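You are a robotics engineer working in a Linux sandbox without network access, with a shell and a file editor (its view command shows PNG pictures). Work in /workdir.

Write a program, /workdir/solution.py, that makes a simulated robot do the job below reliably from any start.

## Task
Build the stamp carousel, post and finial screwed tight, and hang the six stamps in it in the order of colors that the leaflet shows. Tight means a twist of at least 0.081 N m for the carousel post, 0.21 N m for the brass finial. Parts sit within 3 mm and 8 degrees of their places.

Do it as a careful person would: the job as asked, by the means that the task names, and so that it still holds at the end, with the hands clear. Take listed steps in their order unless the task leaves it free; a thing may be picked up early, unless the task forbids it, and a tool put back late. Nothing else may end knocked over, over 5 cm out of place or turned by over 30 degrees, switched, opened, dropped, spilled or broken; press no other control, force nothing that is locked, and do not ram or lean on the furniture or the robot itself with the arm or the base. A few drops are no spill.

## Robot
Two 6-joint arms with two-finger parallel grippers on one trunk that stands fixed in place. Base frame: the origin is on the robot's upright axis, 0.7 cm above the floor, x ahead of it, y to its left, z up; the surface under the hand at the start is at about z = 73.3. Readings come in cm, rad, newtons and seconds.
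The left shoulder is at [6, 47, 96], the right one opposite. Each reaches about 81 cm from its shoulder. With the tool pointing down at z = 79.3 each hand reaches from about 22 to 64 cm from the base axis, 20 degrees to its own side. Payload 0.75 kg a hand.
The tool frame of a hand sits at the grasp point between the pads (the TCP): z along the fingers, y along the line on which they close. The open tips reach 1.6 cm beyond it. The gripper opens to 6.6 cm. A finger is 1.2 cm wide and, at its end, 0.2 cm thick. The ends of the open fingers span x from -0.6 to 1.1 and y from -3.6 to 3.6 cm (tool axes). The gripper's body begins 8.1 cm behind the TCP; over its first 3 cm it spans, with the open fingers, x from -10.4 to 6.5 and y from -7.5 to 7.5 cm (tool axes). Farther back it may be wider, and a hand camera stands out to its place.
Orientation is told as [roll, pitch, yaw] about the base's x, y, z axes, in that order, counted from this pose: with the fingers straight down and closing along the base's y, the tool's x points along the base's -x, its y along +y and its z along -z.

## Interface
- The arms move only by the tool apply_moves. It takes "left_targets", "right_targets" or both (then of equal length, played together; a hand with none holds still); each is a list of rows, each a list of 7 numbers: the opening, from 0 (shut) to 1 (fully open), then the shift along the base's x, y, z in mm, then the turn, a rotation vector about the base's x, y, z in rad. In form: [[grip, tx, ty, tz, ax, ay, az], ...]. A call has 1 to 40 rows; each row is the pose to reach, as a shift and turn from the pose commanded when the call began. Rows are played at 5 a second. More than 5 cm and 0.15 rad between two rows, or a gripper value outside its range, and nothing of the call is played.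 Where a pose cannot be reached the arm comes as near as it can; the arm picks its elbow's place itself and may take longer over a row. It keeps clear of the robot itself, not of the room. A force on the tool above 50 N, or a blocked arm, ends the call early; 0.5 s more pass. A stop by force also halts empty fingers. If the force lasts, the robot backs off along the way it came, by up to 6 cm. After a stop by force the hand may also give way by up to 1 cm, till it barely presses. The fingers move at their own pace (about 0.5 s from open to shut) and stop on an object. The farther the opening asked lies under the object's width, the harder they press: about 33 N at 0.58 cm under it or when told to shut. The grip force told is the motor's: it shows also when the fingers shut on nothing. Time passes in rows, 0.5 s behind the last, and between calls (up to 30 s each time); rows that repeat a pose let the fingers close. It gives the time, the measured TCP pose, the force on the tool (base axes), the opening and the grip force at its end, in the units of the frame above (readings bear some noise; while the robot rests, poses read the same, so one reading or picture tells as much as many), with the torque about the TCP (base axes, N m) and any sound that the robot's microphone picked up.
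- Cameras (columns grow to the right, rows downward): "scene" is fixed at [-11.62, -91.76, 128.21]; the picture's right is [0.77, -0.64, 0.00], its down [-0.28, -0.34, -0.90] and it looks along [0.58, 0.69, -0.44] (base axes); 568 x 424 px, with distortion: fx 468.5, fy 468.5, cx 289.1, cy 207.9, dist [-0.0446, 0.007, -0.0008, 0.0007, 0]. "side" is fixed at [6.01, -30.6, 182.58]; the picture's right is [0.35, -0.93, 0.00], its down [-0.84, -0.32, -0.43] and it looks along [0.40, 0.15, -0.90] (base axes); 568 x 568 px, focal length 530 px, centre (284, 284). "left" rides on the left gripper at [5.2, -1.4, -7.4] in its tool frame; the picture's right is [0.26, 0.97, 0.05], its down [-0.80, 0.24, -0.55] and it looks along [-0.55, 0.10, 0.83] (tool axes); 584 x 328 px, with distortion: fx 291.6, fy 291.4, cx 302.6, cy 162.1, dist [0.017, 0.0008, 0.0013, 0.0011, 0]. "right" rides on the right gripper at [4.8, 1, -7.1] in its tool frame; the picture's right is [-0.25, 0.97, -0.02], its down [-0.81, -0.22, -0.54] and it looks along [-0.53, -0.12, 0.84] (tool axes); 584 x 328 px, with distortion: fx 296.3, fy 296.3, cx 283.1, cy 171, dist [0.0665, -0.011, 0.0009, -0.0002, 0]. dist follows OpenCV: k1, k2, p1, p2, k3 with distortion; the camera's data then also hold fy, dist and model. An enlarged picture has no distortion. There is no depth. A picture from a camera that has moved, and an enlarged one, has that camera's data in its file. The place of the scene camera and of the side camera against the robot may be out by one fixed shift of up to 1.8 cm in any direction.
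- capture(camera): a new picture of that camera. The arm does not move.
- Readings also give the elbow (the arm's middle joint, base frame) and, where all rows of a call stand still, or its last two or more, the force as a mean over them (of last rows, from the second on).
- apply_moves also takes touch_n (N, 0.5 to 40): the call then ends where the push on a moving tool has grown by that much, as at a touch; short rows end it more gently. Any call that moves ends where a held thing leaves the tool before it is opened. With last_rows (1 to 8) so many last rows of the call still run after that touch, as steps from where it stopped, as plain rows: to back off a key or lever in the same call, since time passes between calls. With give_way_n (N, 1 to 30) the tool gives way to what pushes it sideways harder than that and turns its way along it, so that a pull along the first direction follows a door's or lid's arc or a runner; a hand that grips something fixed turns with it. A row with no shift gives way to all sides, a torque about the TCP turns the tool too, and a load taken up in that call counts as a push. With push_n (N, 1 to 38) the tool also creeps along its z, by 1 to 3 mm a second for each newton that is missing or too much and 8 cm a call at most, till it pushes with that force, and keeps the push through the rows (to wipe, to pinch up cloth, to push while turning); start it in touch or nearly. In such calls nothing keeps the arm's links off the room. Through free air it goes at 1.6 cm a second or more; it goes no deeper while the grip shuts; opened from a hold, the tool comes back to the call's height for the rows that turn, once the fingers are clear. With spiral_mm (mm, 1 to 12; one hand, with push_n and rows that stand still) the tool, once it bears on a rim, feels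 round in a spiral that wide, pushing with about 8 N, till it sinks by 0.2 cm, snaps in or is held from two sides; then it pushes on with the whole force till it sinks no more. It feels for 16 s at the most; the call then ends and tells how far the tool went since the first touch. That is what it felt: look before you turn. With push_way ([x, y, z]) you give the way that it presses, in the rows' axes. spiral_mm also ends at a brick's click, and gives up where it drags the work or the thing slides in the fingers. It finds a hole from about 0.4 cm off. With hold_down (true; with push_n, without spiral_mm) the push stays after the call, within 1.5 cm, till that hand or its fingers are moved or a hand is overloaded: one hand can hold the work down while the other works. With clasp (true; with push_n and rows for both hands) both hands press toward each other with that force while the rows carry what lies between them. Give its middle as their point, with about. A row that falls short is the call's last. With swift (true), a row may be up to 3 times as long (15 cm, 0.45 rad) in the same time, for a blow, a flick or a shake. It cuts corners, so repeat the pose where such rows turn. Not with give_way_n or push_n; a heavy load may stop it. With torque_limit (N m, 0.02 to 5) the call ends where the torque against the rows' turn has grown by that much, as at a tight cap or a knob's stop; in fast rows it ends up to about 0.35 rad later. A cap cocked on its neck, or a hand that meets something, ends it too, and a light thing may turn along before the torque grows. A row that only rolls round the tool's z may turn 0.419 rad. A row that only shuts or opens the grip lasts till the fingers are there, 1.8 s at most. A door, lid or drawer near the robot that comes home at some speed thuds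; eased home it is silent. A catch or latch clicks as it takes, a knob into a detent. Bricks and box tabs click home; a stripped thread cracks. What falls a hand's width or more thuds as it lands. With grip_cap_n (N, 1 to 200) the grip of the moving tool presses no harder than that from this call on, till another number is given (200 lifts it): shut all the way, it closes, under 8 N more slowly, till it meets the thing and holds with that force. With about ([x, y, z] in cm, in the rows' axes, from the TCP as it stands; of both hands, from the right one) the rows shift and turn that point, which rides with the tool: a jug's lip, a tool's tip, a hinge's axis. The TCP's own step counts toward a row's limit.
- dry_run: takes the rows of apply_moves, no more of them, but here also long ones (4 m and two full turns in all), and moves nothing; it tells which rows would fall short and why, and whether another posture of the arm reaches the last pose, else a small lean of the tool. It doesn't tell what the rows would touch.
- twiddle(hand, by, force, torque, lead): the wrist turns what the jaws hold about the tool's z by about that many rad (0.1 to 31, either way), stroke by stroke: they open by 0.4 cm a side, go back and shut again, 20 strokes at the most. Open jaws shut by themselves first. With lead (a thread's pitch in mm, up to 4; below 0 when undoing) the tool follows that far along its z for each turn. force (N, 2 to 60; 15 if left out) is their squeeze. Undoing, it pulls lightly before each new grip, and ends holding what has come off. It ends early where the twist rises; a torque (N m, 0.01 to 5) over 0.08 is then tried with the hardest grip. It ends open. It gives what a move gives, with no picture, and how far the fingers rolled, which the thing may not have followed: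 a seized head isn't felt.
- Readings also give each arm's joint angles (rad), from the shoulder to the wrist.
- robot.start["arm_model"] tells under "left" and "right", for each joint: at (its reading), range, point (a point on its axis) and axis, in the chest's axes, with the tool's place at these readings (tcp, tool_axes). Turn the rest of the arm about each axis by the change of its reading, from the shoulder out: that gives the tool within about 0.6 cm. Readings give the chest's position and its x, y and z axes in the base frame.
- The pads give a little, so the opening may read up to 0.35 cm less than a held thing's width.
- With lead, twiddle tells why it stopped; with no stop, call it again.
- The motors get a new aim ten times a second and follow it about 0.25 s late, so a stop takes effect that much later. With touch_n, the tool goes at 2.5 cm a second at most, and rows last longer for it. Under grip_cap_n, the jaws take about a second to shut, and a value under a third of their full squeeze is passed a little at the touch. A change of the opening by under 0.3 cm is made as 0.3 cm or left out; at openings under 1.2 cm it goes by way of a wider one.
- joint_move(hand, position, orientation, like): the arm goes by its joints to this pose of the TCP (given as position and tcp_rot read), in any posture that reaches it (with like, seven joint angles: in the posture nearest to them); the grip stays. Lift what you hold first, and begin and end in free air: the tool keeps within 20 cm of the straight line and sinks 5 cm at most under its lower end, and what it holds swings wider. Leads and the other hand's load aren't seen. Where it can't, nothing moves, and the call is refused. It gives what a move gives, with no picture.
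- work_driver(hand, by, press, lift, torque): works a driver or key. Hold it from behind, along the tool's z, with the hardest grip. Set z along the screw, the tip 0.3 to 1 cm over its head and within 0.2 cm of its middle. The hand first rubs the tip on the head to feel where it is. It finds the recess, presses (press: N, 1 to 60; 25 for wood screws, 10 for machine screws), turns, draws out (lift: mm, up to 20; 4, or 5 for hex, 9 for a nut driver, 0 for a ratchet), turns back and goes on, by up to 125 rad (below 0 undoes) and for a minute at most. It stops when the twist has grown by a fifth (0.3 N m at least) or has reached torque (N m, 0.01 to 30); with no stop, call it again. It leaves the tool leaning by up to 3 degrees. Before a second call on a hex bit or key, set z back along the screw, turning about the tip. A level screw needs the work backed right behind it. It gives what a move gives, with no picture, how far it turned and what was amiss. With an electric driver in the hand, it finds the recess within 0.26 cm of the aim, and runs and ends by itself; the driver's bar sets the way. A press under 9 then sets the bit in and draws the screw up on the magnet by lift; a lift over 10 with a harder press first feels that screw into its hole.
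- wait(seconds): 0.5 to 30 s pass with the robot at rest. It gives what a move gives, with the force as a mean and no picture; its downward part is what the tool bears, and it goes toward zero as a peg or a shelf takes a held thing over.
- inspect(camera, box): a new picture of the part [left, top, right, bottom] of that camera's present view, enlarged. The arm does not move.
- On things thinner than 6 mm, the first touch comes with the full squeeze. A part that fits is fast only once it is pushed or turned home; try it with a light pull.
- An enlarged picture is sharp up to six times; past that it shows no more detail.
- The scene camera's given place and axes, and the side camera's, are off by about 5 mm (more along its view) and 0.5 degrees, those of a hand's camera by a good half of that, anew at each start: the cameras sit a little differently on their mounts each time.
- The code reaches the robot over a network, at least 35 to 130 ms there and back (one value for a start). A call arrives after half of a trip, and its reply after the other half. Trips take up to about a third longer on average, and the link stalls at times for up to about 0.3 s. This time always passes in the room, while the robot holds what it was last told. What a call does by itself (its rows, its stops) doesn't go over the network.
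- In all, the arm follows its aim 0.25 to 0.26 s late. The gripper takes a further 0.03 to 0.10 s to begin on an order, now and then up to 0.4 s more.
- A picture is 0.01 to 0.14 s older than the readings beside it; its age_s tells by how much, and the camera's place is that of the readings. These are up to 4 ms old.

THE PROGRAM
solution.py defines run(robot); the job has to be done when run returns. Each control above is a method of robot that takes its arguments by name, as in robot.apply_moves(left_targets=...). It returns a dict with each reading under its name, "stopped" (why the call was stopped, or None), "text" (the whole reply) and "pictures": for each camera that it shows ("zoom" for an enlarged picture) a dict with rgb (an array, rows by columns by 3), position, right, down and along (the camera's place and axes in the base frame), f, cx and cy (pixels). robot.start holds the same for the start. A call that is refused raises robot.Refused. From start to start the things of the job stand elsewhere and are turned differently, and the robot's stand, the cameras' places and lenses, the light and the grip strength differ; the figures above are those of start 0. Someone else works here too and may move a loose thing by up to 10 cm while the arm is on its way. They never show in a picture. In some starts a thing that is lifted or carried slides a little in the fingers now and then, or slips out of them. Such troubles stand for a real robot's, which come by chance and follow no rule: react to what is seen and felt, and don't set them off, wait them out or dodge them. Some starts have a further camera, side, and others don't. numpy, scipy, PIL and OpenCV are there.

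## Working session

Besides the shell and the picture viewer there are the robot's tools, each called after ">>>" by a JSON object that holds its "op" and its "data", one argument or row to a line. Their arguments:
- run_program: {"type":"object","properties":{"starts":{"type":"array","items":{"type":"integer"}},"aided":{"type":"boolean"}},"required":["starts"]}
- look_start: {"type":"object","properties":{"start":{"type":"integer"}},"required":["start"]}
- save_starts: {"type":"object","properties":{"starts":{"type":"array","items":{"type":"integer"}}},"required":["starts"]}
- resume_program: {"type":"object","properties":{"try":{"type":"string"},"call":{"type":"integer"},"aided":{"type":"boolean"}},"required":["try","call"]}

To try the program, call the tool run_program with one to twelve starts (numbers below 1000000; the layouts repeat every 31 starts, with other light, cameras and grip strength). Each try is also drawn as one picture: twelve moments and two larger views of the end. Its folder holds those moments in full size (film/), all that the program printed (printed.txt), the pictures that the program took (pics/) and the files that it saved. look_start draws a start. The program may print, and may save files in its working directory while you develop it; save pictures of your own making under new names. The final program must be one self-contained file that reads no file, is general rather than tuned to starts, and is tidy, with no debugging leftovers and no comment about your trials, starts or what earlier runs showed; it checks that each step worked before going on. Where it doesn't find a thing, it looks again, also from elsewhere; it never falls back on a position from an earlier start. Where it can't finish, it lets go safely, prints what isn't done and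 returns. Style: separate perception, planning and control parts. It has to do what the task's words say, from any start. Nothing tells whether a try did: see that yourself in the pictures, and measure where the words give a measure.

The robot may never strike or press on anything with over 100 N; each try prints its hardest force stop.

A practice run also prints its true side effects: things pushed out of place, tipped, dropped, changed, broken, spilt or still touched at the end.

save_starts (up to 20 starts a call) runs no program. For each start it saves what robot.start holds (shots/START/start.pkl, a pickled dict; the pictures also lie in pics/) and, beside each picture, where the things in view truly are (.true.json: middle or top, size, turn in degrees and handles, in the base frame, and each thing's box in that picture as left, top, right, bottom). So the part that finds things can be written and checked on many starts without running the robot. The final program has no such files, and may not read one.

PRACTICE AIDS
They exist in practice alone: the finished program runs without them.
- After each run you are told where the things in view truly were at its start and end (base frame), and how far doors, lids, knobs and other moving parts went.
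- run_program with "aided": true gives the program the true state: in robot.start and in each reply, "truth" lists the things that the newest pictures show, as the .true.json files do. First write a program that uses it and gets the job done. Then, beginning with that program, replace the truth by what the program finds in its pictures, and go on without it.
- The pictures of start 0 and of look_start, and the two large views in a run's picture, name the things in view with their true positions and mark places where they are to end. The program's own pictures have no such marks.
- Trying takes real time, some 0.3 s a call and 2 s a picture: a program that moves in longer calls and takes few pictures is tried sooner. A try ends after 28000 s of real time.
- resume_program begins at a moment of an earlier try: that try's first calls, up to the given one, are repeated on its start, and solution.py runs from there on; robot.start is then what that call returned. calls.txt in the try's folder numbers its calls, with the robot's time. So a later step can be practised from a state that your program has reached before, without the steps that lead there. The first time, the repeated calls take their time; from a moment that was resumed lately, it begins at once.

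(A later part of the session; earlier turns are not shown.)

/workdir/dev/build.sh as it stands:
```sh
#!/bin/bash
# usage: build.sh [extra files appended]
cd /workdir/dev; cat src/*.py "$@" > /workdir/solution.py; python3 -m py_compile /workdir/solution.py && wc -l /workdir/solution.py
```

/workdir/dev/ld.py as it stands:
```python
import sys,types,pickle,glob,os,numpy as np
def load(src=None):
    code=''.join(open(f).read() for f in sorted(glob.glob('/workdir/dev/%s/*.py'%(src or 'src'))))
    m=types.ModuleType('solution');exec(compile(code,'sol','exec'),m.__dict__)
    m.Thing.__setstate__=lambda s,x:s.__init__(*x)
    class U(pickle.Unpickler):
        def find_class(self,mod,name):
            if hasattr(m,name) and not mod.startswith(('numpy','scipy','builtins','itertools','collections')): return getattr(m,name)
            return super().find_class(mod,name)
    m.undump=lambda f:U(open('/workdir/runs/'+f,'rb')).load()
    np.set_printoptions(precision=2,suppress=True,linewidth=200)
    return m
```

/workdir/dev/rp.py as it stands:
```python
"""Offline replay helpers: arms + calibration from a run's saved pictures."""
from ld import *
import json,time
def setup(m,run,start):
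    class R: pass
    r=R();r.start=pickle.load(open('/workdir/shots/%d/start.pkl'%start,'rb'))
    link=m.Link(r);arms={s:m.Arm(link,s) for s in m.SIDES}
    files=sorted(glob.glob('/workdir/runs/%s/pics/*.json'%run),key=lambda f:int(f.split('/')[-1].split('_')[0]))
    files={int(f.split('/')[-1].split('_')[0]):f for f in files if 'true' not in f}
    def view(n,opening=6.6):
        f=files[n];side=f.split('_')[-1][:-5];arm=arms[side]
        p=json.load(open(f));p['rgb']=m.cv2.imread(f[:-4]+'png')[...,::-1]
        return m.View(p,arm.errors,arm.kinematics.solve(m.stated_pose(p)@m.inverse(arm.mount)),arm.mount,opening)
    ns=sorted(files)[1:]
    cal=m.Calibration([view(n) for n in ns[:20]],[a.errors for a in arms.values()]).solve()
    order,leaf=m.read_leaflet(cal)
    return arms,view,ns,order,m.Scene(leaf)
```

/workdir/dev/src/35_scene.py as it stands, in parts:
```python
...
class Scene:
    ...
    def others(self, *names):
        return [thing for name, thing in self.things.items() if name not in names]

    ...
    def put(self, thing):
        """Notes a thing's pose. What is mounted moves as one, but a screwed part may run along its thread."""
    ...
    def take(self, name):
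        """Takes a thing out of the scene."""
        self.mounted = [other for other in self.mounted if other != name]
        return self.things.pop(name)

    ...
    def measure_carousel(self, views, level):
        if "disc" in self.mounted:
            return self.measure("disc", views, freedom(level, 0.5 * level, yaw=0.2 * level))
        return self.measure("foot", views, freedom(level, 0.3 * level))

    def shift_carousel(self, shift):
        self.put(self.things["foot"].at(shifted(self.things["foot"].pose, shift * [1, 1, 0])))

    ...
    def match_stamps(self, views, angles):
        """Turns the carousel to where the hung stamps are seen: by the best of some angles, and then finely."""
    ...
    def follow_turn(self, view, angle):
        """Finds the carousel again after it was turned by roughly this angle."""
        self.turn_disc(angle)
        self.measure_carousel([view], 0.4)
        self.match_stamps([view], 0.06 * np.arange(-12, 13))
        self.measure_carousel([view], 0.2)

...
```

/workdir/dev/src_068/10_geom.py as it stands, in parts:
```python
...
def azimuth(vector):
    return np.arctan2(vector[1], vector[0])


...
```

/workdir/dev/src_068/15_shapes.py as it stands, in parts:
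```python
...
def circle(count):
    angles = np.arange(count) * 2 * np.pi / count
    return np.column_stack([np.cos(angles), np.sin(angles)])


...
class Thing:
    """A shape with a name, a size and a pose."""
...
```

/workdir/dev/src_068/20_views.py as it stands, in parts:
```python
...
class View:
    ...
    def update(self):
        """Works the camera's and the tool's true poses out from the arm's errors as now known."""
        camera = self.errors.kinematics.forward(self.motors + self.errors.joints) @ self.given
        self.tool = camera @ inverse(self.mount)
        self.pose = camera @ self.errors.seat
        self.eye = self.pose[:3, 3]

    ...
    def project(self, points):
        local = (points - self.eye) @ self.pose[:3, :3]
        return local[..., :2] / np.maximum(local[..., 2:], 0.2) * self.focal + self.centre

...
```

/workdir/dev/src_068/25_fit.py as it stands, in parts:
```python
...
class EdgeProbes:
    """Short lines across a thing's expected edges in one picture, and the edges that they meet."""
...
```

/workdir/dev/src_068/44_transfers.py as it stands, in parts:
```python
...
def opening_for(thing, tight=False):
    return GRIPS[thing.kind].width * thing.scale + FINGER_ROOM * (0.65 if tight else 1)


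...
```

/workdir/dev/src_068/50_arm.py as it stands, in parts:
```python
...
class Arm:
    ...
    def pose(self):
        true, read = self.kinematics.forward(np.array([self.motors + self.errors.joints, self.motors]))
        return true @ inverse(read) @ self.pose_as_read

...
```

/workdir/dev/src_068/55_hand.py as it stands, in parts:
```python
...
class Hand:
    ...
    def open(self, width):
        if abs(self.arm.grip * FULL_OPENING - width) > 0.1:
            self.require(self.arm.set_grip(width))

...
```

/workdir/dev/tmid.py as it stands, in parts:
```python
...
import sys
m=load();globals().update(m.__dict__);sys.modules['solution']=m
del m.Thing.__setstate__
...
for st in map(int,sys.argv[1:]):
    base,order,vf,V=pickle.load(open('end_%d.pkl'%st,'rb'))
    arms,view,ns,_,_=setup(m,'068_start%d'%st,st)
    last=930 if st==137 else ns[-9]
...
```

View /workdir/view/p135.png

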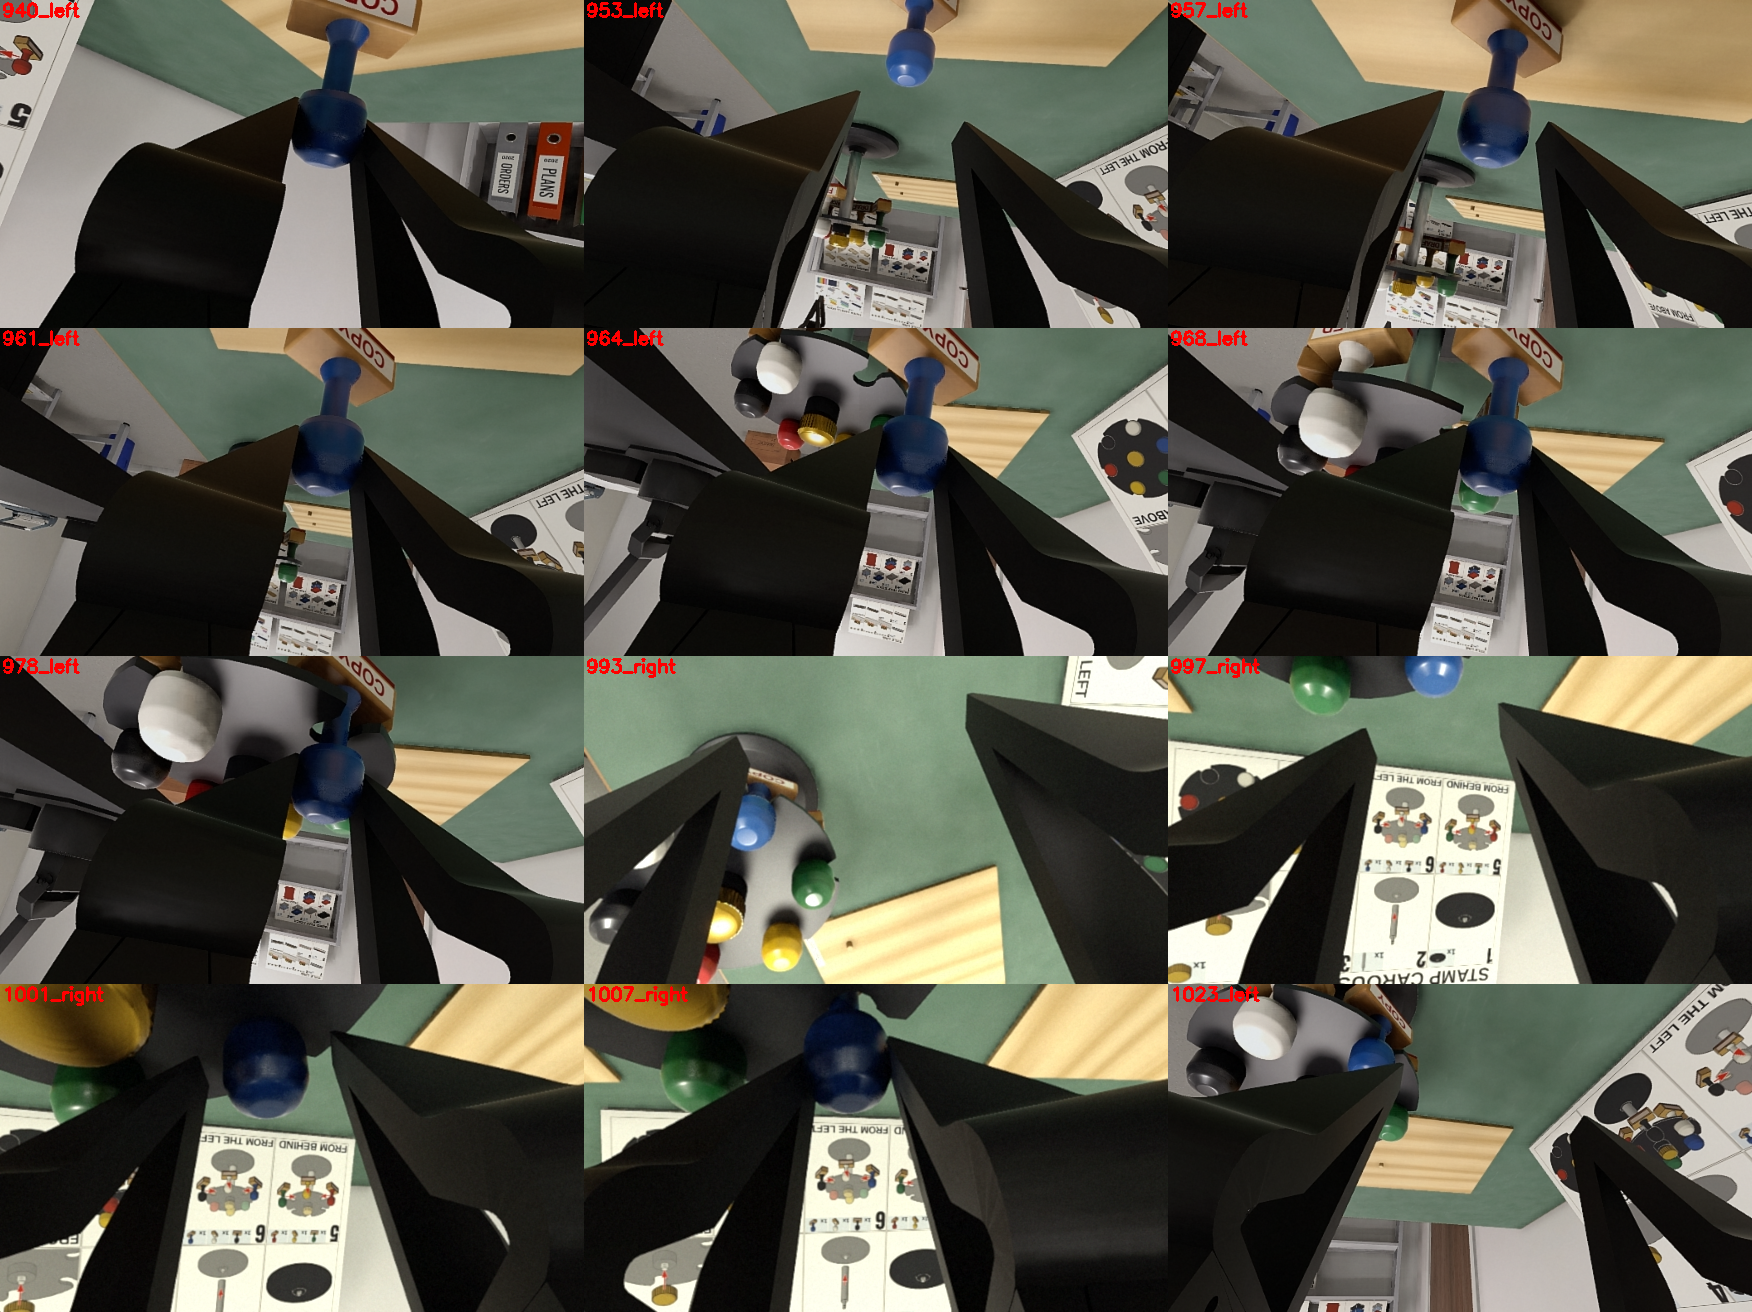

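```bash
cd /workdir/dev; cat > t135.py <<'E'
from rp import *
import sys
m=load();globals().update(m.__dict__);sys.modules['solution']=m
del m.Thing.__setstate__
st=135
sc,order,vf,V=pickle.load(open('end_%d.pkl'%st,'rb'))
arms,view,ns,_,_=setup(m,'068_start%d'%st,st)
v=view(ns[-9],opening_for(sc.things['finial']));sc.shift_carousel(v.tool[:3,3]-sc.things['disc'].middle);sc.follow_turn(v,0.0)
sc.put(sc.take('blue'));v=view(993);row=[]
def draw():
    d=sc.things['disc'];c=v.project(d.middle);K=3.5;print(d.pose[:3,3],np.degrees(azimuth(d.pose[:3,0])))
    M=np.array([[K,0,420-K*c[0]],[0,K,450-K*c[1]]]);im=cv2.warpAffine(v.rgb[...,::-1].copy(),M,(850,850),flags=cv2.INTER_CUBIC)
    p=EdgeProbes(v,d,sc.others('disc'),160)
    for q,o in zip(p.pixels,p.outline):cv2.circle(im,tuple((M@np.r_[q,1]).astype(int)),2,(0,0,255) if o else (255,0,0),-1)
    for n in order:
        for q in EdgeProbes(v,sc.things[n],sc.others(n),90).pixels:cv2.circle(im,tuple((M@np.r_[q,1]).astype(int)),2,(255,0,255),-1)
    row.append(im)
sc.measure_carousel([v],.4);draw();sc.match_stamps([v],0.06*np.arange(-3,4));sc.measure_carousel([v],.2);draw()
cv2.imwrite('../view/o135.png',np.hstack(row))
E
python3 t135.py
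```

```text
[40.25 -8.77 85.73] -6.975986013738832
[40.26 -8.76 85.75] -2.3416254306389157
```

View /workdir/view/o135.png

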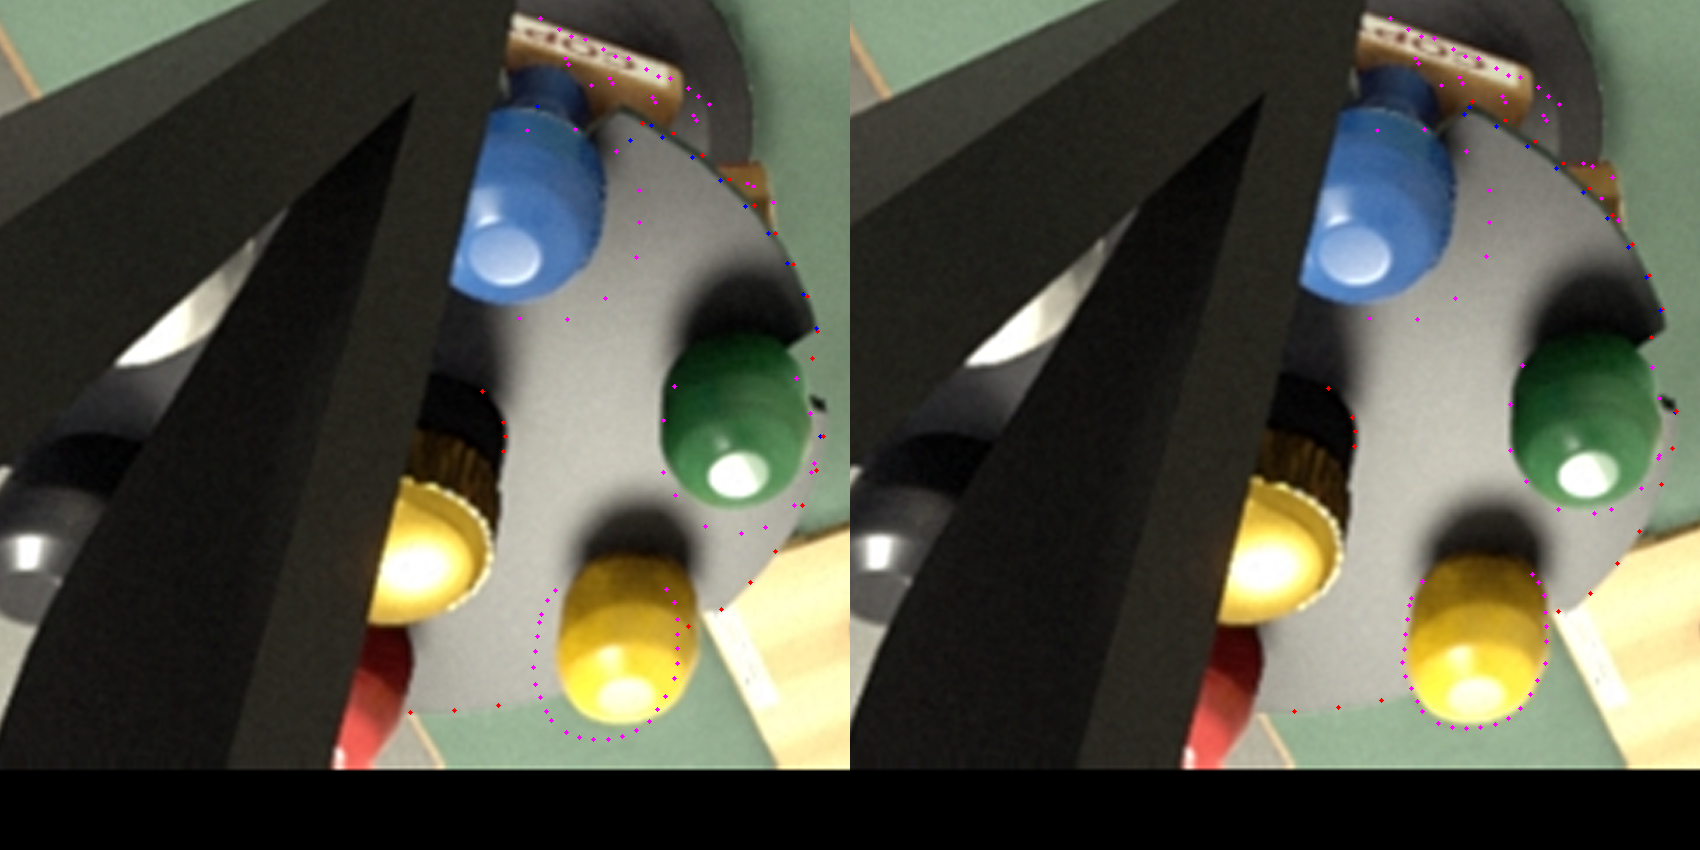

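```bash
cd /workdir/dev; cat resume.txt; ./build.sh; diff final_068.py ../solution.py; awk 'length>120' ../solution.py | wc -l; python3 -m pyflakes ../solution.py 2>&1 | head; cp ../solution.py cand_069.py
```

```text
2697 /workdir/solution.py
1015a1016,1019
>     @property
>     def hung(self):
>         return [self.things[name] for name in self.mounted if name in COLOURS]
> 
1030c1034
<             motion = thing.pose @ inverse(self.things[thing.name].pose)
---
>             motion = thing.pose @ np.linalg.inv(self.things[thing.name].pose)
1069,1076c1073,1074
<         """Turns the carousel by that one of some angles at which the hung stamps are seen best."""
<         hung, centre = [self.things[name] for name in self.mounted if name in COLOURS], self.things["disc"].middle
<         others = self.others(*COLOURS)
< 
<         def evidence(angle):
<             stamps = [stamp.at(turned(stamp.pose, angle * UP, centre)) for stamp in hung]
<             return sum(Fit(stamp, views, freedom(0.15, 0.1), others, count=70).solve().evidence
<                        for stamp in stamps if knob_colour(stamp, views, others) == stamp.name) - 0.1 * bool(angle)
---
>         """Turns the carousel to where the hung stamps are seen: by the best of some angles, and then finely."""
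>         centre, others = self.things["disc"].level(-0.5), self.others(*COLOURS)
1078c1076,1084
<         self.turn_disc(max(angles, key=evidence))
---
>         def fits(angle):
>             stamps = [stamp.at(turned(stamp.pose, angle * UP, centre)) for stamp in self.hung]
>             return [Fit(stamp, views, freedom(0.15, 0.1), others, count=70).solve()
>                     for stamp in stamps if knob_colour(stamp, views, others) == stamp.name]
> 
>         self.turn_disc(max(angles, key=lambda angle: sum(fit.evidence for fit in fits(angle)) - 0.1 * bool(angle)))
>         rests = [turn_onto(self.things[fit.thing.name].middle - centre, fit.thing.middle - centre)[2]
>                  for fit in fits(0.0) if fit.convincing]
>         self.turn_disc(np.median([0.0, *rests]))
1121a1128,1130
>         if len(self.hung) > 2:      # their knobs hide the slots, which otherwise show how the disc is turned
>             self.match_stamps([view], 0.06 * np.arange(-3, 4))
>             self.measure_carousel([view], 0.2)
0
python3.13: No module named pyflakes
```

>>> {"op": "run_program", "data": {
  "starts": [141,142,143,144,145,146,148,149,150,151,152,154]
}}

```text
start 141: the program ran to its end; ended at 1329 s after 915 calls; force stops 0; side effects: none; picture: runs/071_start141/film.png
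truly, at the start (base frame, cm): carousel foot middle [53.1, -2.6, 76.2], turned -114.0 degrees; stamp holder disc middle [55.1, -37.7, 76.1], turned 120.0 degrees; red office stamp middle [53.5, 24.6, 78.6], turned 112.0 degrees; yellow office stamp middle [55.0, 18.3, 78.6], turned 117.0 degrees; green office stamp middle [32.7, 38.6, 78.0], turned -155.0 degrees; blue office stamp middle [30.3, 29.5, 78.0], turned -169.0 degrees; white office stamp middle [32.1, 16.6, 78.0], turned -175.0 degrees; black office stamp middle [44.7, 29.3, 78.6], turned -99.0 degrees; carousel post middle [36.6, -27.5, 81.5], turned -119.0 degrees; brass finial middle [45.9, -36.1, 76.3], turned -118.0 degrees; stamp board middle [45.7, 25.4, 75.0], turned -87.0 degrees; carousel board middle [44.9, -37.1, 75.5], turned -85.0 degrees; carousel leaflet middle [73.5, 0.5, 88.0], turned -80.0 degrees
truly, at the end (base frame, cm): carousel foot middle [37.9, -6.9, 76.2], turned -108.0 degrees; stamp holder disc middle [37.9, -6.9, 88.0], turned 149.0 degrees; red office stamp middle [33.5, -9.3, 86.6], turned 119.0 degrees; yellow office stamp middle [37.8, -11.9, 86.6], turned 179.0 degrees; green office stamp middle [42.3, -9.5, 86.6], turned 55.0 degrees; blue office stamp middle [42.2, -4.4, 86.6], turned -62.0 degrees; white office stamp middle [38.0, -1.9, 86.6], turned 179.0 degrees; black office stamp middle [33.6, -4.3, 86.6], turned -121.0 degrees; carousel post middle [37.9, -6.9, 83.3], turned 79.0 degrees; brass finial middle [37.9, -6.9, 89.7], turned 41.0 degrees; carousel board middle [44.9, -37.1, 75.5], turned -84.0 degrees; stamp board middle [45.7, 25.4, 75.0], turned -87.0 degrees
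The carousel is built and the stamps hang in it.

start 142: the program ran to its end; ended at 2726 s after 1933 calls; force stops 0; side effects: none; picture: runs/071_start142/film.png
truly, at the start (base frame, cm): carousel foot middle [39.6, 2.3, 76.2], turned 152.0 degrees; stamp holder disc middle [49.4, -18.7, 76.1], turned 122.0 degrees; white office stamp middle [52.8, 31.8, 78.5], turned -4.0 degrees; yellow office stamp middle [45.7, 45.3, 78.5], turned 36.0 degrees; green office stamp middle [33.3, 44.2, 78.5], turned -87.0 degrees; blue office stamp middle [34.5, 33.1, 78.5], turned -142.0 degrees; red office stamp middle [58.9, 40.8, 77.9], turned -82.0 degrees; black office stamp middle [60.8, 22.9, 77.9], turned 159.0 degrees; carousel post middle [37.5, -32.5, 81.4], turned -4.0 degrees; brass finial middle [47.7, -43.4, 76.2], turned 142.0 degrees; stamp board middle [44.1, 36.0, 75.0], turned -93.0 degrees; carousel board middle [50.6, -32.2, 75.4], turned -41.0 degrees
truly, at the end (base frame, cm): carousel foot middle [39.0, -2.7, 76.2], turned 149.0 degrees; stamp holder disc middle [39.0, -2.7, 87.8], turned 140.0 degrees; white office stamp middle [38.2, -7.6, 86.4], turned -8.0 degrees; yellow office stamp middle [42.8, -5.9, 86.4], turned -130.0 degrees; green office stamp middle [43.7, -1.0, 86.4], turned -68.0 degrees; blue office stamp middle [39.9, 2.1, 86.4], turned -10.0 degrees; red office stamp middle [35.2, 0.4, 86.4], turned -130.0 degrees; black office stamp middle [34.3, -4.5, 86.4], turned 107.0 degrees; carousel post middle [39.0, -2.7, 83.1], turned -115.0 degrees; brass finial middle [39.0, -2.7, 89.5], turned 6.0 degrees; stamp board middle [44.0, 36.1, 75.0], turned -93.0 degrees; carousel board middle [50.6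, -32.2, 75.4], turned -41.0 degrees
Trouble: the left arm stopped: stopped in row 3 (left hand): the held thing left the tool; the commanded pose is now the measured one.
Trouble: the post is not in the fingers.
Trouble: the disc does not find the post.
Trouble: the right arm stopped: stopped in row 8 (right hand): the held thing left the tool; the commanded pose is now the measured one.
Trouble: the disc does not find the post.
Trouble: the disc does not find the post.
Trouble: the disc is not seen in the fingers.
The carousel is built and the stamps hang in it.

start 143: the program ran to its end; ended at 1458 s after 942 calls; force stops 0; side effects: none; picture: runs/071_start143/film.png
truly, at the start (base frame, cm): carousel foot middle [47.9, -7.6, 75.7], turned -50.0 degrees; stamp holder disc middle [57.0, -41.7, 75.5], turned -35.0 degrees; red office stamp middle [36.6, 11.4, 77.6], turned -31.0 degrees; yellow office stamp middle [57.1, 27.9, 77.6], turned -107.0 degrees; green office stamp middle [33.8, 24.7, 78.2], turned 102.0 degrees; blue office stamp middle [51.4, 39.6, 77.6], turned -18.0 degrees; white office stamp middle [38.5, 29.3, 78.2], turned 63.0 degrees; black office stamp middle [28.5, 31.7, 77.6], turned -173.0 degrees; carousel post middle [39.2, -29.1, 81.4], turned -71.0 degrees; brass finial middle [40.5, -47.1, 75.7], turned -6.0 degrees; stamp board middle [43.5, 25.4, 74.3], turned -91.0 degrees; carousel board middle [48.9, -35.0, 74.8], turned -84.0 degrees
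truly, at the end (base frame, cm): carousel foot middle [37.2, -8.4, 75.7], turned -29.0 degrees; stamp holder disc middle [37.2, -8.4, 88.4], turned -12.0 degrees; red office stamp middle [33.5, -12.5, 86.9], turned -42.0 degrees; yellow office stamp middle [38.8, -13.6, 86.9], turned -162.0 degrees; green office stamp middle [42.4, -9.6, 86.9], turned 77.0 degrees; blue office stamp middle [40.8, -4.4, 86.9], turned -44.0 degrees; white office stamp middle [35.5, -3.3, 86.9], turned -162.0 degrees; black office stamp middle [31.9, -7.3, 86.9], turned -102.0 degrees; carousel post middle [37.2, -8.4, 83.3], turned 174.0 degrees; brass finial middle [37.2, -8.4, 90.3], turned 34.0 degrees; carousel board middle [48.8, -35.0, 74.8], turned -85.0 degrees; stamp board middle [43.5, 25.4, 74.3], turned -91.0 degrees
Trouble: the thread of the post does not catch.
The carousel is built and the stamps hang in it.

start 144: the program ran to its end; ended at 1221 s after 783 calls; force stops 0; side effects: none; picture: runs/071_start144/film.png
truly, at the start (base frame, cm): carousel foot middle [48.4, -8.4, 75.1], turned 50.0 degrees; stamp holder disc middle [56.1, -43.8, 75.0], turned 60.0 degrees; red office stamp middle [40.4, 23.2, 77.6], turned 124.0 degrees; yellow office stamp middle [55.2, 35.6, 77.0], turned 155.0 degrees; green office stamp middle [32.7, 24.1, 77.6], turned -115.0 degrees; blue office stamp middle [48.2, 37.2, 77.0], turned -73.0 degrees; white office stamp middle [52.3, 9.6, 77.0], turned -111.0 degrees; black office stamp middle [26.8, 4.5, 77.0], turned 69.0 degrees; carousel post middle [40.4, -30.0, 80.8], turned -66.0 degrees; brass finial middle [58.7, -31.8, 75.2], turned -115.0 degrees; stamp board middle [40.7, 22.5, 73.8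], turned -83.0 degrees; carousel leaflet middle [72.0, -5.4, 86.8], turned -87.0 degrees; carousel board middle [48.8, -40.0, 74.3], turned -86.0 degrees
truly, at the end (base frame, cm): carousel foot middle [34.1, -8.9, 75.1], turned 23.0 degrees; stamp holder disc middle [34.0, -8.9, 87.9], turned 100.0 degrees; red office stamp middle [29.8, -12.4, 86.3], turned -51.0 degrees; yellow office stamp middle [34.9, -14.3, 86.3], turned -171.0 degrees; green office stamp middle [39.1, -10.8, 86.3], turned -112.0 degrees; blue office stamp middle [38.2, -5.5, 86.3], turned 130.0 degrees; white office stamp middle [33.1, -3.6, 86.3], turned -170.0 degrees; black office stamp middle [28.9, -7.1, 86.3], turned 69.0 degrees; carousel post middle [34.1, -8.9, 82.7], turned -176.0 degrees; brass finial middle [34.1, -8.9, 89.7], turned -107.0 degrees; carousel board middle [48.8, -40.0, 74.3], turned -86.0 degrees; stamp board middle [40.7, 22.5, 73.8], turned -83.0 degrees
The carousel is built and the stamps hang in it.

start 145: the program ran to its end; ended at 1403 s after 966 calls; force stops 0; side effects: none; picture: runs/071_start145/film.png
truly, at the start (base frame, cm): carousel foot middle [45.5, -6.7, 75.1], turned 129.0 degrees; stamp holder disc middle [33.2, -42.6, 74.9], turned -74.0 degrees; red office stamp middle [30.4, 34.0, 74.7], turned -140.0 degrees; yellow office stamp middle [31.5, 13.0, 76.9], turned 105.0 degrees; green office stamp middle [48.8, 10.7, 76.9], turned 79.0 degrees; blue office stamp middle [48.7, 31.3, 77.4], turned -122.0 degrees; white office stamp middle [36.3, 13.2, 74.7], turned 122.0 degrees; black office stamp middle [37.3, 28.5, 77.4], turned -13.0 degrees; carousel post middle [39.8, -25.3, 80.4], turned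 -3.0 degrees; brass finial middle [44.8, -28.9, 75.1], turned -77.0 degrees; stamp board middle [44.4, 27.4, 73.8], turned -101.0 degrees; carousel board middle [43.1, -36.1, 74.3], turned -110.0 degrees
truly, at the end (base frame, cm): carousel foot middle [34.3, -6.6, 75.1], turned 130.0 degrees; stamp holder disc middle [34.3, -6.6, 87.1], turned -91.0 degrees; red office stamp middle [29.8, -9.2, 85.7], turned 119.0 degrees; yellow office stamp middle [34.2, -11.8, 85.7], turned 179.0 degrees; green office stamp middle [38.7, -9.2, 85.7], turned 60.0 degrees; blue office stamp middle [38.7, -4.1, 85.7], turned -61.0 degrees; white office stamp middle [34.4, -1.5, 85.7], turned 180.0 degrees; black office stamp middle [29.8, -4.0, 85.7], turned 59.0 degrees; carousel post middle [34.3, -6.6, 82.3], turned 75.0 degrees; brass finial middle [34.3, -6.6, 88.9], turned -125.0 degrees; carousel board middle [43.1, -36.1, 74.3], turned -110.0 degrees; stamp board middle [44.4, 27.4, 73.8], turned -101.0 degrees
Trouble: the foot is not where it was seen.
The carousel is built and the stamps hang in it.

start 146: the program ran to its end; ended at 1497 s after 1097 calls; force stops 0; side effects: none; picture: runs/071_start146/film.png
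truly, at the start (base frame, cm): carousel foot middle [39.4, -8.9, 74.8], turned -21.0 degrees; stamp holder disc middle [44.8, -29.2, 74.7], turned 71.0 degrees; red office stamp middle [48.5, 20.5, 77.2], turned 174.0 degrees; yellow office stamp middle [44.9, 40.8, 77.2], turned -24.0 degrees; green office stamp middle [47.8, 32.5, 77.2], turned 109.0 degrees; blue office stamp middle [26.6, 17.3, 76.6], turned 30.0 degrees; white office stamp middle [28.9, 30.5, 77.2], turned -99.0 degrees; black office stamp middle [56.7, 30.2, 76.6], turned -41.0 degrees; carousel post middle [33.2, -24.4, 80.1], turned -112.0 degrees; brass finial middle [27.8, -28.0, 74.9], turned 130.0 degrees; stamp board middle [39.9, 31.7, 73.6], turned -94.0 degrees; carousel board middle [40.0, -34.0, 74.1], turned -87.0 degrees; carousel leaflet middle [69.1, -3.4, 86.6], turned -91.0 degrees
truly, at the end (base frame, cm): carousel foot middle [31.0, -7.3, 74.8], turned -57.0 degrees; stamp holder disc middle [31.0, -7.4, 86.7], turned 93.0 degrees; red office stamp middle [26.7, -10.1, 85.2], turned 123.0 degrees; yellow office stamp middle [31.2, -12.4, 85.2], turned -177.0 degrees; green office stamp middle [35.5, -9.7, 85.2], turned -117.0 degrees; blue office stamp middle [35.2, -4.7, 85.2], turned 123.0 degrees; white office stamp middle [30.7, -2.3, 85.2], turned 4.0 degrees; black office stamp middle [26.5, -5.1, 85.2], turned -118.0 degrees; carousel post middle [31.0, -7.3, 81.9], turned 90.0 degrees; brass finial middle [31.0, -7.3, 88.4], turned -140.0 degrees; carousel board middle [40.0, -34.0, 74.1], turned -87.0 degrees; stamp board middle [39.9, 31.7, 73.6], turned -94.0 degrees
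The carousel is built and the stamps hang in it.

start 148: the program ran to its end; ended at 1261 s after 871 calls; force stops 0; side effects: none; picture: runs/071_start148/film.png
truly, at the start (base frame, cm): carousel foot middle [43.7, -8.1, 75.1], turned -143.0 degrees; stamp holder disc middle [40.3, -48.4, 75.0], turned 17.0 degrees; red office stamp middle [28.1, 17.6, 76.8], turned -179.0 degrees; yellow office stamp middle [45.3, 20.9, 77.4], turned -92.0 degrees; green office stamp middle [53.1, 35.5, 76.8], turned -8.0 degrees; blue office stamp middle [58.5, 27.4, 76.8], turned -179.0 degrees; white office stamp middle [29.4, 24.1, 76.8], turned -65.0 degrees; black office stamp middle [33.2, 35.8, 76.8], turned 122.0 degrees; carousel post middle [34.2, -37.1, 80.3], turned -46.0 degrees; brass finial middle [50.8, -28.8, 75.1], turned -78.0 degrees; stamp board middle [43.5, 20.5, 73.9], turned -86.0 degrees; carousel leaflet middle [71.0, -6.4, 86.9], turned -87.0 degrees
truly, at the end (base frame, cm): carousel foot middle [34.2, -7.1, 75.1], turned -151.0 degrees; stamp holder disc middle [34.2, -7.0, 86.6], turned 58.0 degrees; red office stamp middle [31.6, -11.2, 85.2], turned 146.0 degrees; yellow office stamp middle [36.5, -11.4, 85.2], turned 28.0 degrees; green office stamp middle [39.2, -7.2, 85.2], turned -92.0 degrees; blue office stamp middle [36.8, -2.9, 85.2], turned 148.0 degrees; white office stamp middle [31.9, -2.7, 85.2], turned -153.0 degrees; black office stamp middle [29.3, -6.9, 85.2], turned -93.0 degrees; carousel post middle [34.2, -7.1, 82.0], turned 0.0 degrees; brass finial middle [34.2, -7.1, 88.3], turned -37.0 degrees; carousel board middle [43.1, -41.6, 74.3], turned -80.0 degrees; stamp board middle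 [43.5, 20.5, 73.9], turned -86.0 degrees
The carousel is built and the stamps hang in it.

start 149: the program ran to its end; ended at 1499 s after 1047 calls; force stops 0; side effects: none; picture: runs/071_start149/film.png
truly, at the start (base frame, cm): carousel foot middle [53.0, -9.1, 74.7], turned -156.0 degrees; stamp holder disc middle [51.1, -30.2, 74.6], turned 89.0 degrees; red office stamp middle [61.3, 29.2, 77.1], turned -170.0 degrees; yellow office stamp middle [47.5, 29.7, 77.1], turned -61.0 degrees; green office stamp middle [55.9, 26.7, 77.1], turned 8.0 degrees; blue office stamp middle [62.7, 10.1, 77.1], turned 120.0 degrees; white office stamp middle [44.1, 9.7, 77.1], turned -160.0 degrees; black office stamp middle [56.6, 10.0, 77.1], turned -141.0 degrees; carousel post middle [34.5, -35.1, 80.3], turned -106.0 degrees; brass finial middle [53.3, -50.6, 74.8], turned -166.0 degrees; stamp board middle [52.7, 19.8, 73.4], turned -90.0 degrees
truly, at the end (base frame, cm): carousel foot middle [38.7, -6.0, 74.7], turned 112.0 degrees; stamp holder disc middle [38.8, -6.0, 87.1], turned 10.0 degrees; red office stamp middle [33.6, -6.9, 85.6], turned 101.0 degrees; yellow office stamp middle [36.9, -10.9, 85.6], turned 161.0 degrees; green office stamp middle [42.2, -10.0, 85.6], turned -139.0 degrees; blue office stamp middle [44.0, -5.0, 85.6], turned 100.0 degrees; white office stamp middle [40.6, -1.0, 85.6], turned 159.0 degrees; black office stamp middle [35.3, -1.8, 85.6], turned -139.0 degrees; carousel post middle [38.7, -6.0, 82.1], turned -129.0 degrees; brass finial middle [38.7, -6.0, 88.9], turned 136.0 degrees; carousel board middle [45.5, -42.8, 73.9], turned -81.0 degrees
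Trouble: the right arm stopped: stopped in row 10 (right hand): the held thing left the tool; the commanded pose is now the measured one.
The carousel is built and the stamps hang in it.

start 150: the program ran to its end; ended at 1277 s after 899 calls; force stops 0; side effects: none; picture: runs/071_start150/film.png
truly, at the start (base frame, cm): carousel foot middle [51.8, -23.3, 74.9], turned 119.0 degrees; stamp holder disc middle [59.9, -59.4, 74.8], turned -146.0 degrees; red office stamp middle [36.7, 7.9, 77.2], turned 120.0 degrees; yellow office stamp middle [47.7, 5.0, 77.2], turned -103.0 degrees; green office stamp middle [55.9, 24.2, 76.7], turned -94.0 degrees; blue office stamp middle [43.2, 22.4, 77.2], turned -170.0 degrees; white office stamp middle [27.1, 24.0, 76.7], turned 95.0 degrees; black office stamp middle [52.5, 4.9, 77.2], turned 153.0 degrees; carousel post middle [42.6, -43.5, 80.2], turned -27.0 degrees; brass finial middle [32.3, -42.6, 74.3], turned 80.0 degrees; stamp board middle [43.0, 15.2, 73.7], turned -86.0 degrees; carousel board middle [49.9, -50.1, 74.1], turned -91.0 degrees; carousel leaflet middle [74.6, -17.2, 86.6], turned -87.0 degrees
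truly, at the end (base frame, cm): carousel foot middle [35.2, -8.3, 74.9], turned 119.0 degrees; stamp holder disc middle [35.2, -8.2, 86.7], turned -102.0 degrees; red office stamp middle [34.1, -13.2, 85.3], turned 168.0 degrees; yellow office stamp middle [38.9, -11.6, 85.3], turned 49.0 degrees; green office stamp middle [40.0, -6.7, 85.3], turned 108.0 degrees; blue office stamp middle [36.3, -3.3, 85.3], turned 168.0 degrees; white office stamp middle [31.5, -4.8, 85.3], turned -134.0 degrees; black office stamp middle [30.4, -9.8, 85.3], turned 107.0 degrees; carousel post middle [35.2, -8.3, 82.0], turned -94.0 degrees; brass finial middle [35.2, -8.3, 88.5], turned -14.0 degrees; carousel board middle [49.9, -50.1, 74.1], turned -91.0 degrees
The carousel is built and the stamps hang in it.

start 151: the program ran to its end; ended at 1602 s after 1102 calls; force stops 0; side effects: none; picture: runs/071_start151/film.png
truly, at the start (base frame, cm): carousel foot middle [48.4, -7.5, 75.2], turned 160.0 degrees; stamp holder disc middle [46.3, -50.8, 75.1], turned -87.0 degrees; red office stamp middle [62.7, 10.2, 76.9], turned -108.0 degrees; yellow office stamp middle [41.3, 13.8, 77.5], turned -88.0 degrees; green office stamp middle [36.6, 28.1, 77.5], turned 108.0 degrees; blue office stamp middle [48.8, 13.1, 77.5], turned 84.0 degrees; white office stamp middle [63.2, 24.2, 76.9], turned 81.0 degrees; black office stamp middle [38.5, 22.1, 77.5], turned 7.0 degrees; carousel post middle [34.5, -32.5, 80.4], turned 155.0 degrees; brass finial middle [41.6, -32.3, 75.2], turned -138.0 degrees; stamp board middle [46.1, 21.3, 74.0], turned -68.0 degrees; carousel board middle [41.1, -41.6, 74.4], turned -110.0 degrees; carousel leaflet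 middle [72.0, -18.9, 87.0], turned -97.0 degrees
truly, at the end (base frame, cm): carousel foot middle [35.2, -6.8, 75.2], turned 163.0 degrees; stamp holder disc middle [35.3, -6.8, 86.8], turned -36.0 degrees; red office stamp middle [34.7, -11.7, 85.4], turned 172.0 degrees; yellow office stamp middle [39.3, -9.7, 85.4], turned 54.0 degrees; green office stamp middle [39.8, -4.8, 85.4], turned -66.0 degrees; blue office stamp middle [35.8, -1.9, 85.4], turned -6.0 degrees; white office stamp middle [31.3, -3.9, 85.4], turned 55.0 degrees; black office stamp middle [30.8, -8.8, 85.4], turned -66.0 degrees; carousel post middle [35.2, -6.8, 82.1], turned 152.0 degrees; brass finial middle [35.2, -6.8, 88.5], turned -174.0 degrees; carousel board middle [41.1, -41.6, 74.4], turned -110.0 degrees; stamp board middle [46.1, 21.3, 74.0], turned -68.0 degrees
Trouble: the post is not in the fingers.
The carousel is built and the stamps hang in it.

start 152: the program ran to its end; ended at 1362 s after 950 calls; force stops 0; side effects: none; picture: runs/071_start152/film.png
truly, at the start (base frame, cm): carousel foot middle [42.6, -6.9, 75.3], turned -163.0 degrees; stamp holder disc middle [46.2, -29.6, 75.1], turned -121.0 degrees; red office stamp middle [41.9, 41.0, 74.9], turned -176.0 degrees; yellow office stamp middle [40.1, 10.0, 77.2], turned -25.0 degrees; green office stamp middle [45.2, 31.6, 77.8], turned -42.0 degrees; blue office stamp middle [30.3, 28.4, 77.8], turned -2.0 degrees; white office stamp middle [58.0, 13.8, 77.2], turned 60.0 degrees; black office stamp middle [42.7, 14.9, 77.8], turned -168.0 degrees; carousel post middle [28.9, -33.1, 81.1], turned 22.0 degrees; brass finial middle [47.8, -46.8, 75.3], turned 125.0 degrees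; stamp board middle [39.9, 24.7, 73.9], turned -96.0 degrees; carousel board middle [42.0, -37.6, 74.4], turned -69.0 degrees; carousel leaflet middle [71.8, -6.7, 86.9], turned -89.0 degrees
truly, at the end (base frame, cm): carousel foot middle [34.3, -6.3, 75.3], turned -165.0 degrees; stamp holder disc middle [34.3, -6.2, 88.2], turned -94.0 degrees; red office stamp middle [33.9, -11.7, 86.7], turned 176.0 degrees; yellow office stamp middle [38.8, -9.3, 86.7], turned 57.0 degrees; green office stamp middle [39.2, -3.7, 86.7], turned 116.0 degrees; blue office stamp middle [34.7, -0.7, 86.7], turned -4.0 degrees; white office stamp middle [29.7, -3.2, 86.7], turned 57.0 degrees; black office stamp middle [29.3, -8.7, 86.7], turned 115.0 degrees; carousel post middle [34.3, -6.3, 83.0], turned -131.0 degrees; brass finial middle [34.3, -6.3, 90.1], turned 59.0 degrees; carousel board middle [42.0, -37.6, 74.4], turned -69.0 degrees; stamp board middle [39.9, 24.7, 73.9], turned -96.0 degrees
The carousel is built and the stamps hang in it.

start 154: the program ran to its end; ended at 1562 s after 1113 calls; force stops 0; side effects: none; picture: runs/071_start154/film.png
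truly, at the start (base frame, cm): carousel foot middle [52.2, 1.2, 75.7], turned 111.0 degrees; stamp holder disc middle [49.7, -36.7, 75.6], turned 24.0 degrees; white office stamp middle [36.4, 15.0, 77.5], turned -12.0 degrees; yellow office stamp middle [46.7, 12.5, 75.4], turned 20.0 degrees; green office stamp middle [37.5, 27.2, 77.5], turned -93.0 degrees; blue office stamp middle [67.7, 25.8, 77.5], turned -52.0 degrees; red office stamp middle [51.6, 27.0, 78.0], turned -5.0 degrees; black office stamp middle [56.3, 41.1, 77.5], turned 152.0 degrees; carousel post middle [39.8, -20.8, 80.9], turned 94.0 degrees; brass finial middle [44.8, -22.3, 75.7], turned 128.0 degrees; stamp board middle [53.6, 27.2, 74.5], turned -100.0 degrees; carousel board middle [47.8, -29.9, 74.9], turned -87.0 degrees
truly, at the end (base frame, cm): carousel foot middle [38.8, -7.1, 75.7], turned 102.0 degrees; stamp holder disc middle [38.8, -7.1, 87.4], turned 42.0 degrees; white office stamp middle [35.0, -10.4, 86.0], turned 131.0 degrees; yellow office stamp middle [39.7, -12.0, 86.0], turned -167.0 degrees; green office stamp middle [43.5, -8.6, 86.0], turned -108.0 degrees; blue office stamp middle [42.4, -3.8, 86.0], turned -48.0 degrees; red office stamp middle [37.7, -2.3, 86.0], turned 12.0 degrees; black office stamp middle [34.0, -5.5, 86.0], turned 71.0 degrees; carousel post middle [38.8, -7.1, 82.7], turned 102.0 degrees; brass finial middle [38.8, -7.1, 89.1], turned -71.0 degrees; carousel board middle [47.8, -29.9, 74.9], turned -87.0 degrees; stamp board middle [53.6, 27.2, 74.5], turned -100.0 degrees
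The carousel is built and the stamps hang in it.
```

```bash
cd /workdir/dev; cat chk.py; cat mont.py; python3 chk.py <<'E'
141 76.2 83.3 89.7 37.9 -6.9 88.0 149 33.5 -9.3 119 37.8 -11.9 179 42.3 -9.5 55 42.2 -4.4 -62 38.0 -1.9 179 33.6 -4.3 -121
142 76.2 83.1 89.5 39.0 -2.7 87.8 140 38.2 -7.6 -8 42.8 -5.9 -130 43.7 -1.0 -68 39.9 2.1 -10 35.2 0.4 -130 34.3 -4.5 107
143 75.7 83.3 90.3 37.2 -8.4 88.4 -12 33.5 -12.5 -42 38.8 -13.6 -162 42.4 -9.6 77 40.8 -4.4 -44 35.5 -3.3 -162 31.9 -7.3 -102
144 75.1 82.7 89.7 34.0 -8.9 87.9 100 29.8 -12.4 -51 34.9 -14.3 -171 39.1 -10.8 -112 38.2 -5.5 130 33.1 -3.6 -170 28.9 -7.1 69
145 75.1 82.3 88.9 34.3 -6.6 87.1 -91 29.8 -9.2 119 34.2 -11.8 179 38.7 -9.2 60 38.7 -4.1 -61 34.4 -1.5 180 29.8 -4.0 59
146 74.8 81.9 88.4 31.0 -7.4 86.7 93 26.7 -10.1 123 31.2 -12.4 -177 35.5 -9.7 -117 35.2 -4.7 123 30.7 -2.3 4 26.5 -5.1 -118
148 75.1 82.0 88.3 34.2 -7.0 86.6 58 31.6 -11.2 146 36.5 -11.4 28 39.2 -7.2 -92 36.8 -2.9 148 31.9 -2.7 -153 29.3 -6.9 -93
149 74.7 82.1 88.9 38.8 -6.0 87.1 10 33.6 -6.9 101 36.9 -10.9 161 42.2 -10.0 -139 44.0 -5.0 100 40.6 -1.0 159 35.3 -1.8 -139
150 74.9 82.0 88.5 35.2 -8.2 86.7 -102 34.1 -13.2 168 38.9 -11.6 49 40.0 -6.7 108 36.3 -3.3 168 31.5 -4.8 -134 30.4 -9.8 107
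151 75.2 82.1 88.5 35.3 -6.8 86.8 -36 34.7 -11.7 172 39.3 -9.7 54 39.8 -4.8 -66 35.8 -1.9 -6 31.3 -3.9 55 30.8 -8.8 -66
152 75.3 83.0 90.1 34.3 -6.2 88.2 -94 33.9 -11.7 176 38.8 -9.3 57 39.2 -3.7 116 34.7 -0.7 -4 29.7 -3.2 57 29.3 -8.7 115
154 75.7 82.7 89.1 38.8 -7.1 87.4 42 35.0 -10.4 131 39.7 -12.0 -167 43.5 -8.6 -108 42.4 -3.8 -48 37.7 -2.3 12 34.0 -5.5 71
E
python3 mont.py <<'E'
071_start141 37.9 -6.9 88.0
071_start142 39.0 -2.7 87.8
071_start143 37.2 -8.4 88.4
071_start144 34.0 -8.9 87.9
071_start145 34.3 -6.6 87.1
071_start146 31.0 -7.4 86.7
071_start148 34.2 -7.0 86.6
071_start149 38.8 -6.0 87.1
071_start150 35.2 -8.2 86.7
071_start151 35.3 -6.8 86.8
071_start152 34.3 -6.2 88.2
071_start154 38.8 -7.1 87.4
E
ls /workdir/runs | tail -40 | tr '\n' ' '
```

```text
import sys,numpy as np
w=lambda a,p:(a+p/2)%p-p/2
for line in sys.stdin:
    v=line.split()
    if not v: continue
    s=v[0];v=np.array(v[1:],float)
    fz,pz,nz=v[:3];d=v[3:7];S=v[7:].reshape(6,3)
    sc=(d[2]-fz)/12.15
    rel=S[:,:2]-d[:2];a=np.degrees(np.arctan2(rel[:,1],rel[:,0]));da=w(a-d[3],60)
    off=np.hypot(np.radians(da)*52*sc,(np.linalg.norm(rel,axis=1)-5.2*sc)*10)
    print(s,'scale %.2f'%sc,'worst mm %.1f'%off.max(),'yaw %d'%abs(w(S[:,2]-(a-da)-90,180)).max(),'order',(np.diff(a)%360/60).round().astype(int),'post %.2f finial %.2f'%((pz-fz)/sc,(nz-d[2])/sc))
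import sys,glob,json,cv2,numpy as np
tiles=[]
sift=cv2.SIFT_create(1500)
def pics(d): return sorted(glob.glob('/workdir/runs/%s/pics/*_[lr]*.json'%d),key=lambda f:int(f.split('/')[-1].split('_')[0]))
ref=cv2.imread('/workdir/dev/leaf_ref.png')
K,D=sift.detectAndCompute(ref,None)
def panel(fs):
    out=[]
    for f in fs[2:22]:
        im=cv2.resize(cv2.imread(f[:-4]+'png'),None,fx=2,fy=2);k,d=sift.detectAndCompute(im,None)
        m=[a for a,b in cv2.BFMatcher().knnMatch(d,D,2) if a.distance<.75*b.distance]
        if len(m)<25: continue
        H,ok=cv2.findHomography(np.float32([k[a.queryIdx].pt for a in m]),np.float32([K[a.trainIdx].pt for a in m]),cv2.RANSAC,2)
        if ok.sum()>22: out.append(cv2.warpPerspective(im,H,(420,300))[150:300,290:420])
    out=sorted(out,key=lambda o:-o.mean())[:7]
    return cv2.resize(np.median(out,0).astype(np.uint8),(174,200))
for line in sys.stdin:
    d,x,y,z=line.split();P=np.array([x,y,z],float)
    fs=sorted(glob.glob('/workdir/runs/%s/pics/*_[lr]*.json'%d),key=lambda f:int(f.split('/')[-1].split('_')[0]))
    J=[json.load(open(f)) for f in fs]
    def proj(j,p):
        v=p-np.array(j['position']);z=v@j['along'];return np.stack([v@j['right']/z*j['f']+j['cx'],v@j['down']/z*j['f']+j['cy']],-1)
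    k=min(range(2,22),key=lambda k:J[k]['down'][2]*-1 if False else -abs(J[k]['down'][2]))
    a=cv2.imread(fs[k][:-4]+'png')
    if J[k]['down'][2]>0: a=a[::-1,::-1]
    a=panel(fs)
    best=min(range(len(fs)-9,len(fs)),key=lambda k:np.linalg.norm(proj(J[k],P)-[292,110]))
    g=np.linspace(8,-8,200);G=P+np.stack([*np.meshgrid(g,g,indexing='ij'),np.full((200,200),1.0)],-1)
    b=cv2.remap(cv2.imread(fs[best][:-4]+'png'),proj(J[best],G).astype(np.float32),None,cv2.INTER_LINEAR)
    t=np.ascontiguousarray(np.hstack([a,b]));cv2.putText(t,d.split('start')[1],(2,16),0,.6,(0,0,255),2);tiles.append(t)
while len(tiles)%3: tiles.append(tiles[0]*0)
cv2.imwrite('/workdir/view/order.png',np.vstack([np.hstack(tiles[i:i+3]) for i in range(0,len(tiles),3)]))
141 scale 0.97 worst mm 1.3 yaw 4 order [1 1 1 1 1] post 7.31 finial 1.75
142 scale 0.95 worst mm 1.1 yaw 3 order [1 1 1 1 1] post 7.23 finial 1.78
143 scale 1.05 worst mm 1.4 yaw 2 order [1 1 1 1 1] post 7.27 finial 1.82
144 scale 1.05 worst mm 1.2 yaw 2 order [1 1 1 1 1] post 7.21 finial 1.71
145 scale 0.99 worst mm 1.1 yaw 1 order [1 1 1 1 1] post 7.29 finial 1.82
146 scale 0.98 worst mm 1.1 yaw 1 order [1 1 1 1 1] post 7.25 finial 1.74
148 scale 0.95 worst mm 0.9 yaw 2 order [1 1 1 1 1] post 7.29 finial 1.80
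149 scale 1.02 worst mm 1.6 yaw 1 order [1 1 1 1 1] post 7.25 finial 1.76
150 scale 0.97 worst mm 0.8 yaw 2 order [1 1 1 1 1] post 7.31 finial 1.85
151 scale 0.95 worst mm 0.9 yaw 2 order [1 1 1 1 1] post 7.23 finial 1.78
152 scale 1.06 worst mm 1.0 yaw 1 order [1 1 1 1 1] post 7.25 finial 1.79
154 scale 0.96 worst mm 1.4 yaw 1 order [1 1 1 1 1] post 7.27 finial 1.77
062_start147 062_start153 062_start184 063_start147 063_start153 063_start178 063_start184 064_start153 065_start153 066_start147 067_start147 067_start153 067_start209 067_start215 067_start240 067_start246 068_start131 068_start132 068_start133 068_start134 068_start135 068_start136 068_start137 068_start138 068_start139 068_start140 068_start271 068_start277 071_start141 071_start142 071_start143 071_start144 071_start145 071_start146 071_start148 071_start149 071_start150 071_start151 071_start152 071_start154 
```

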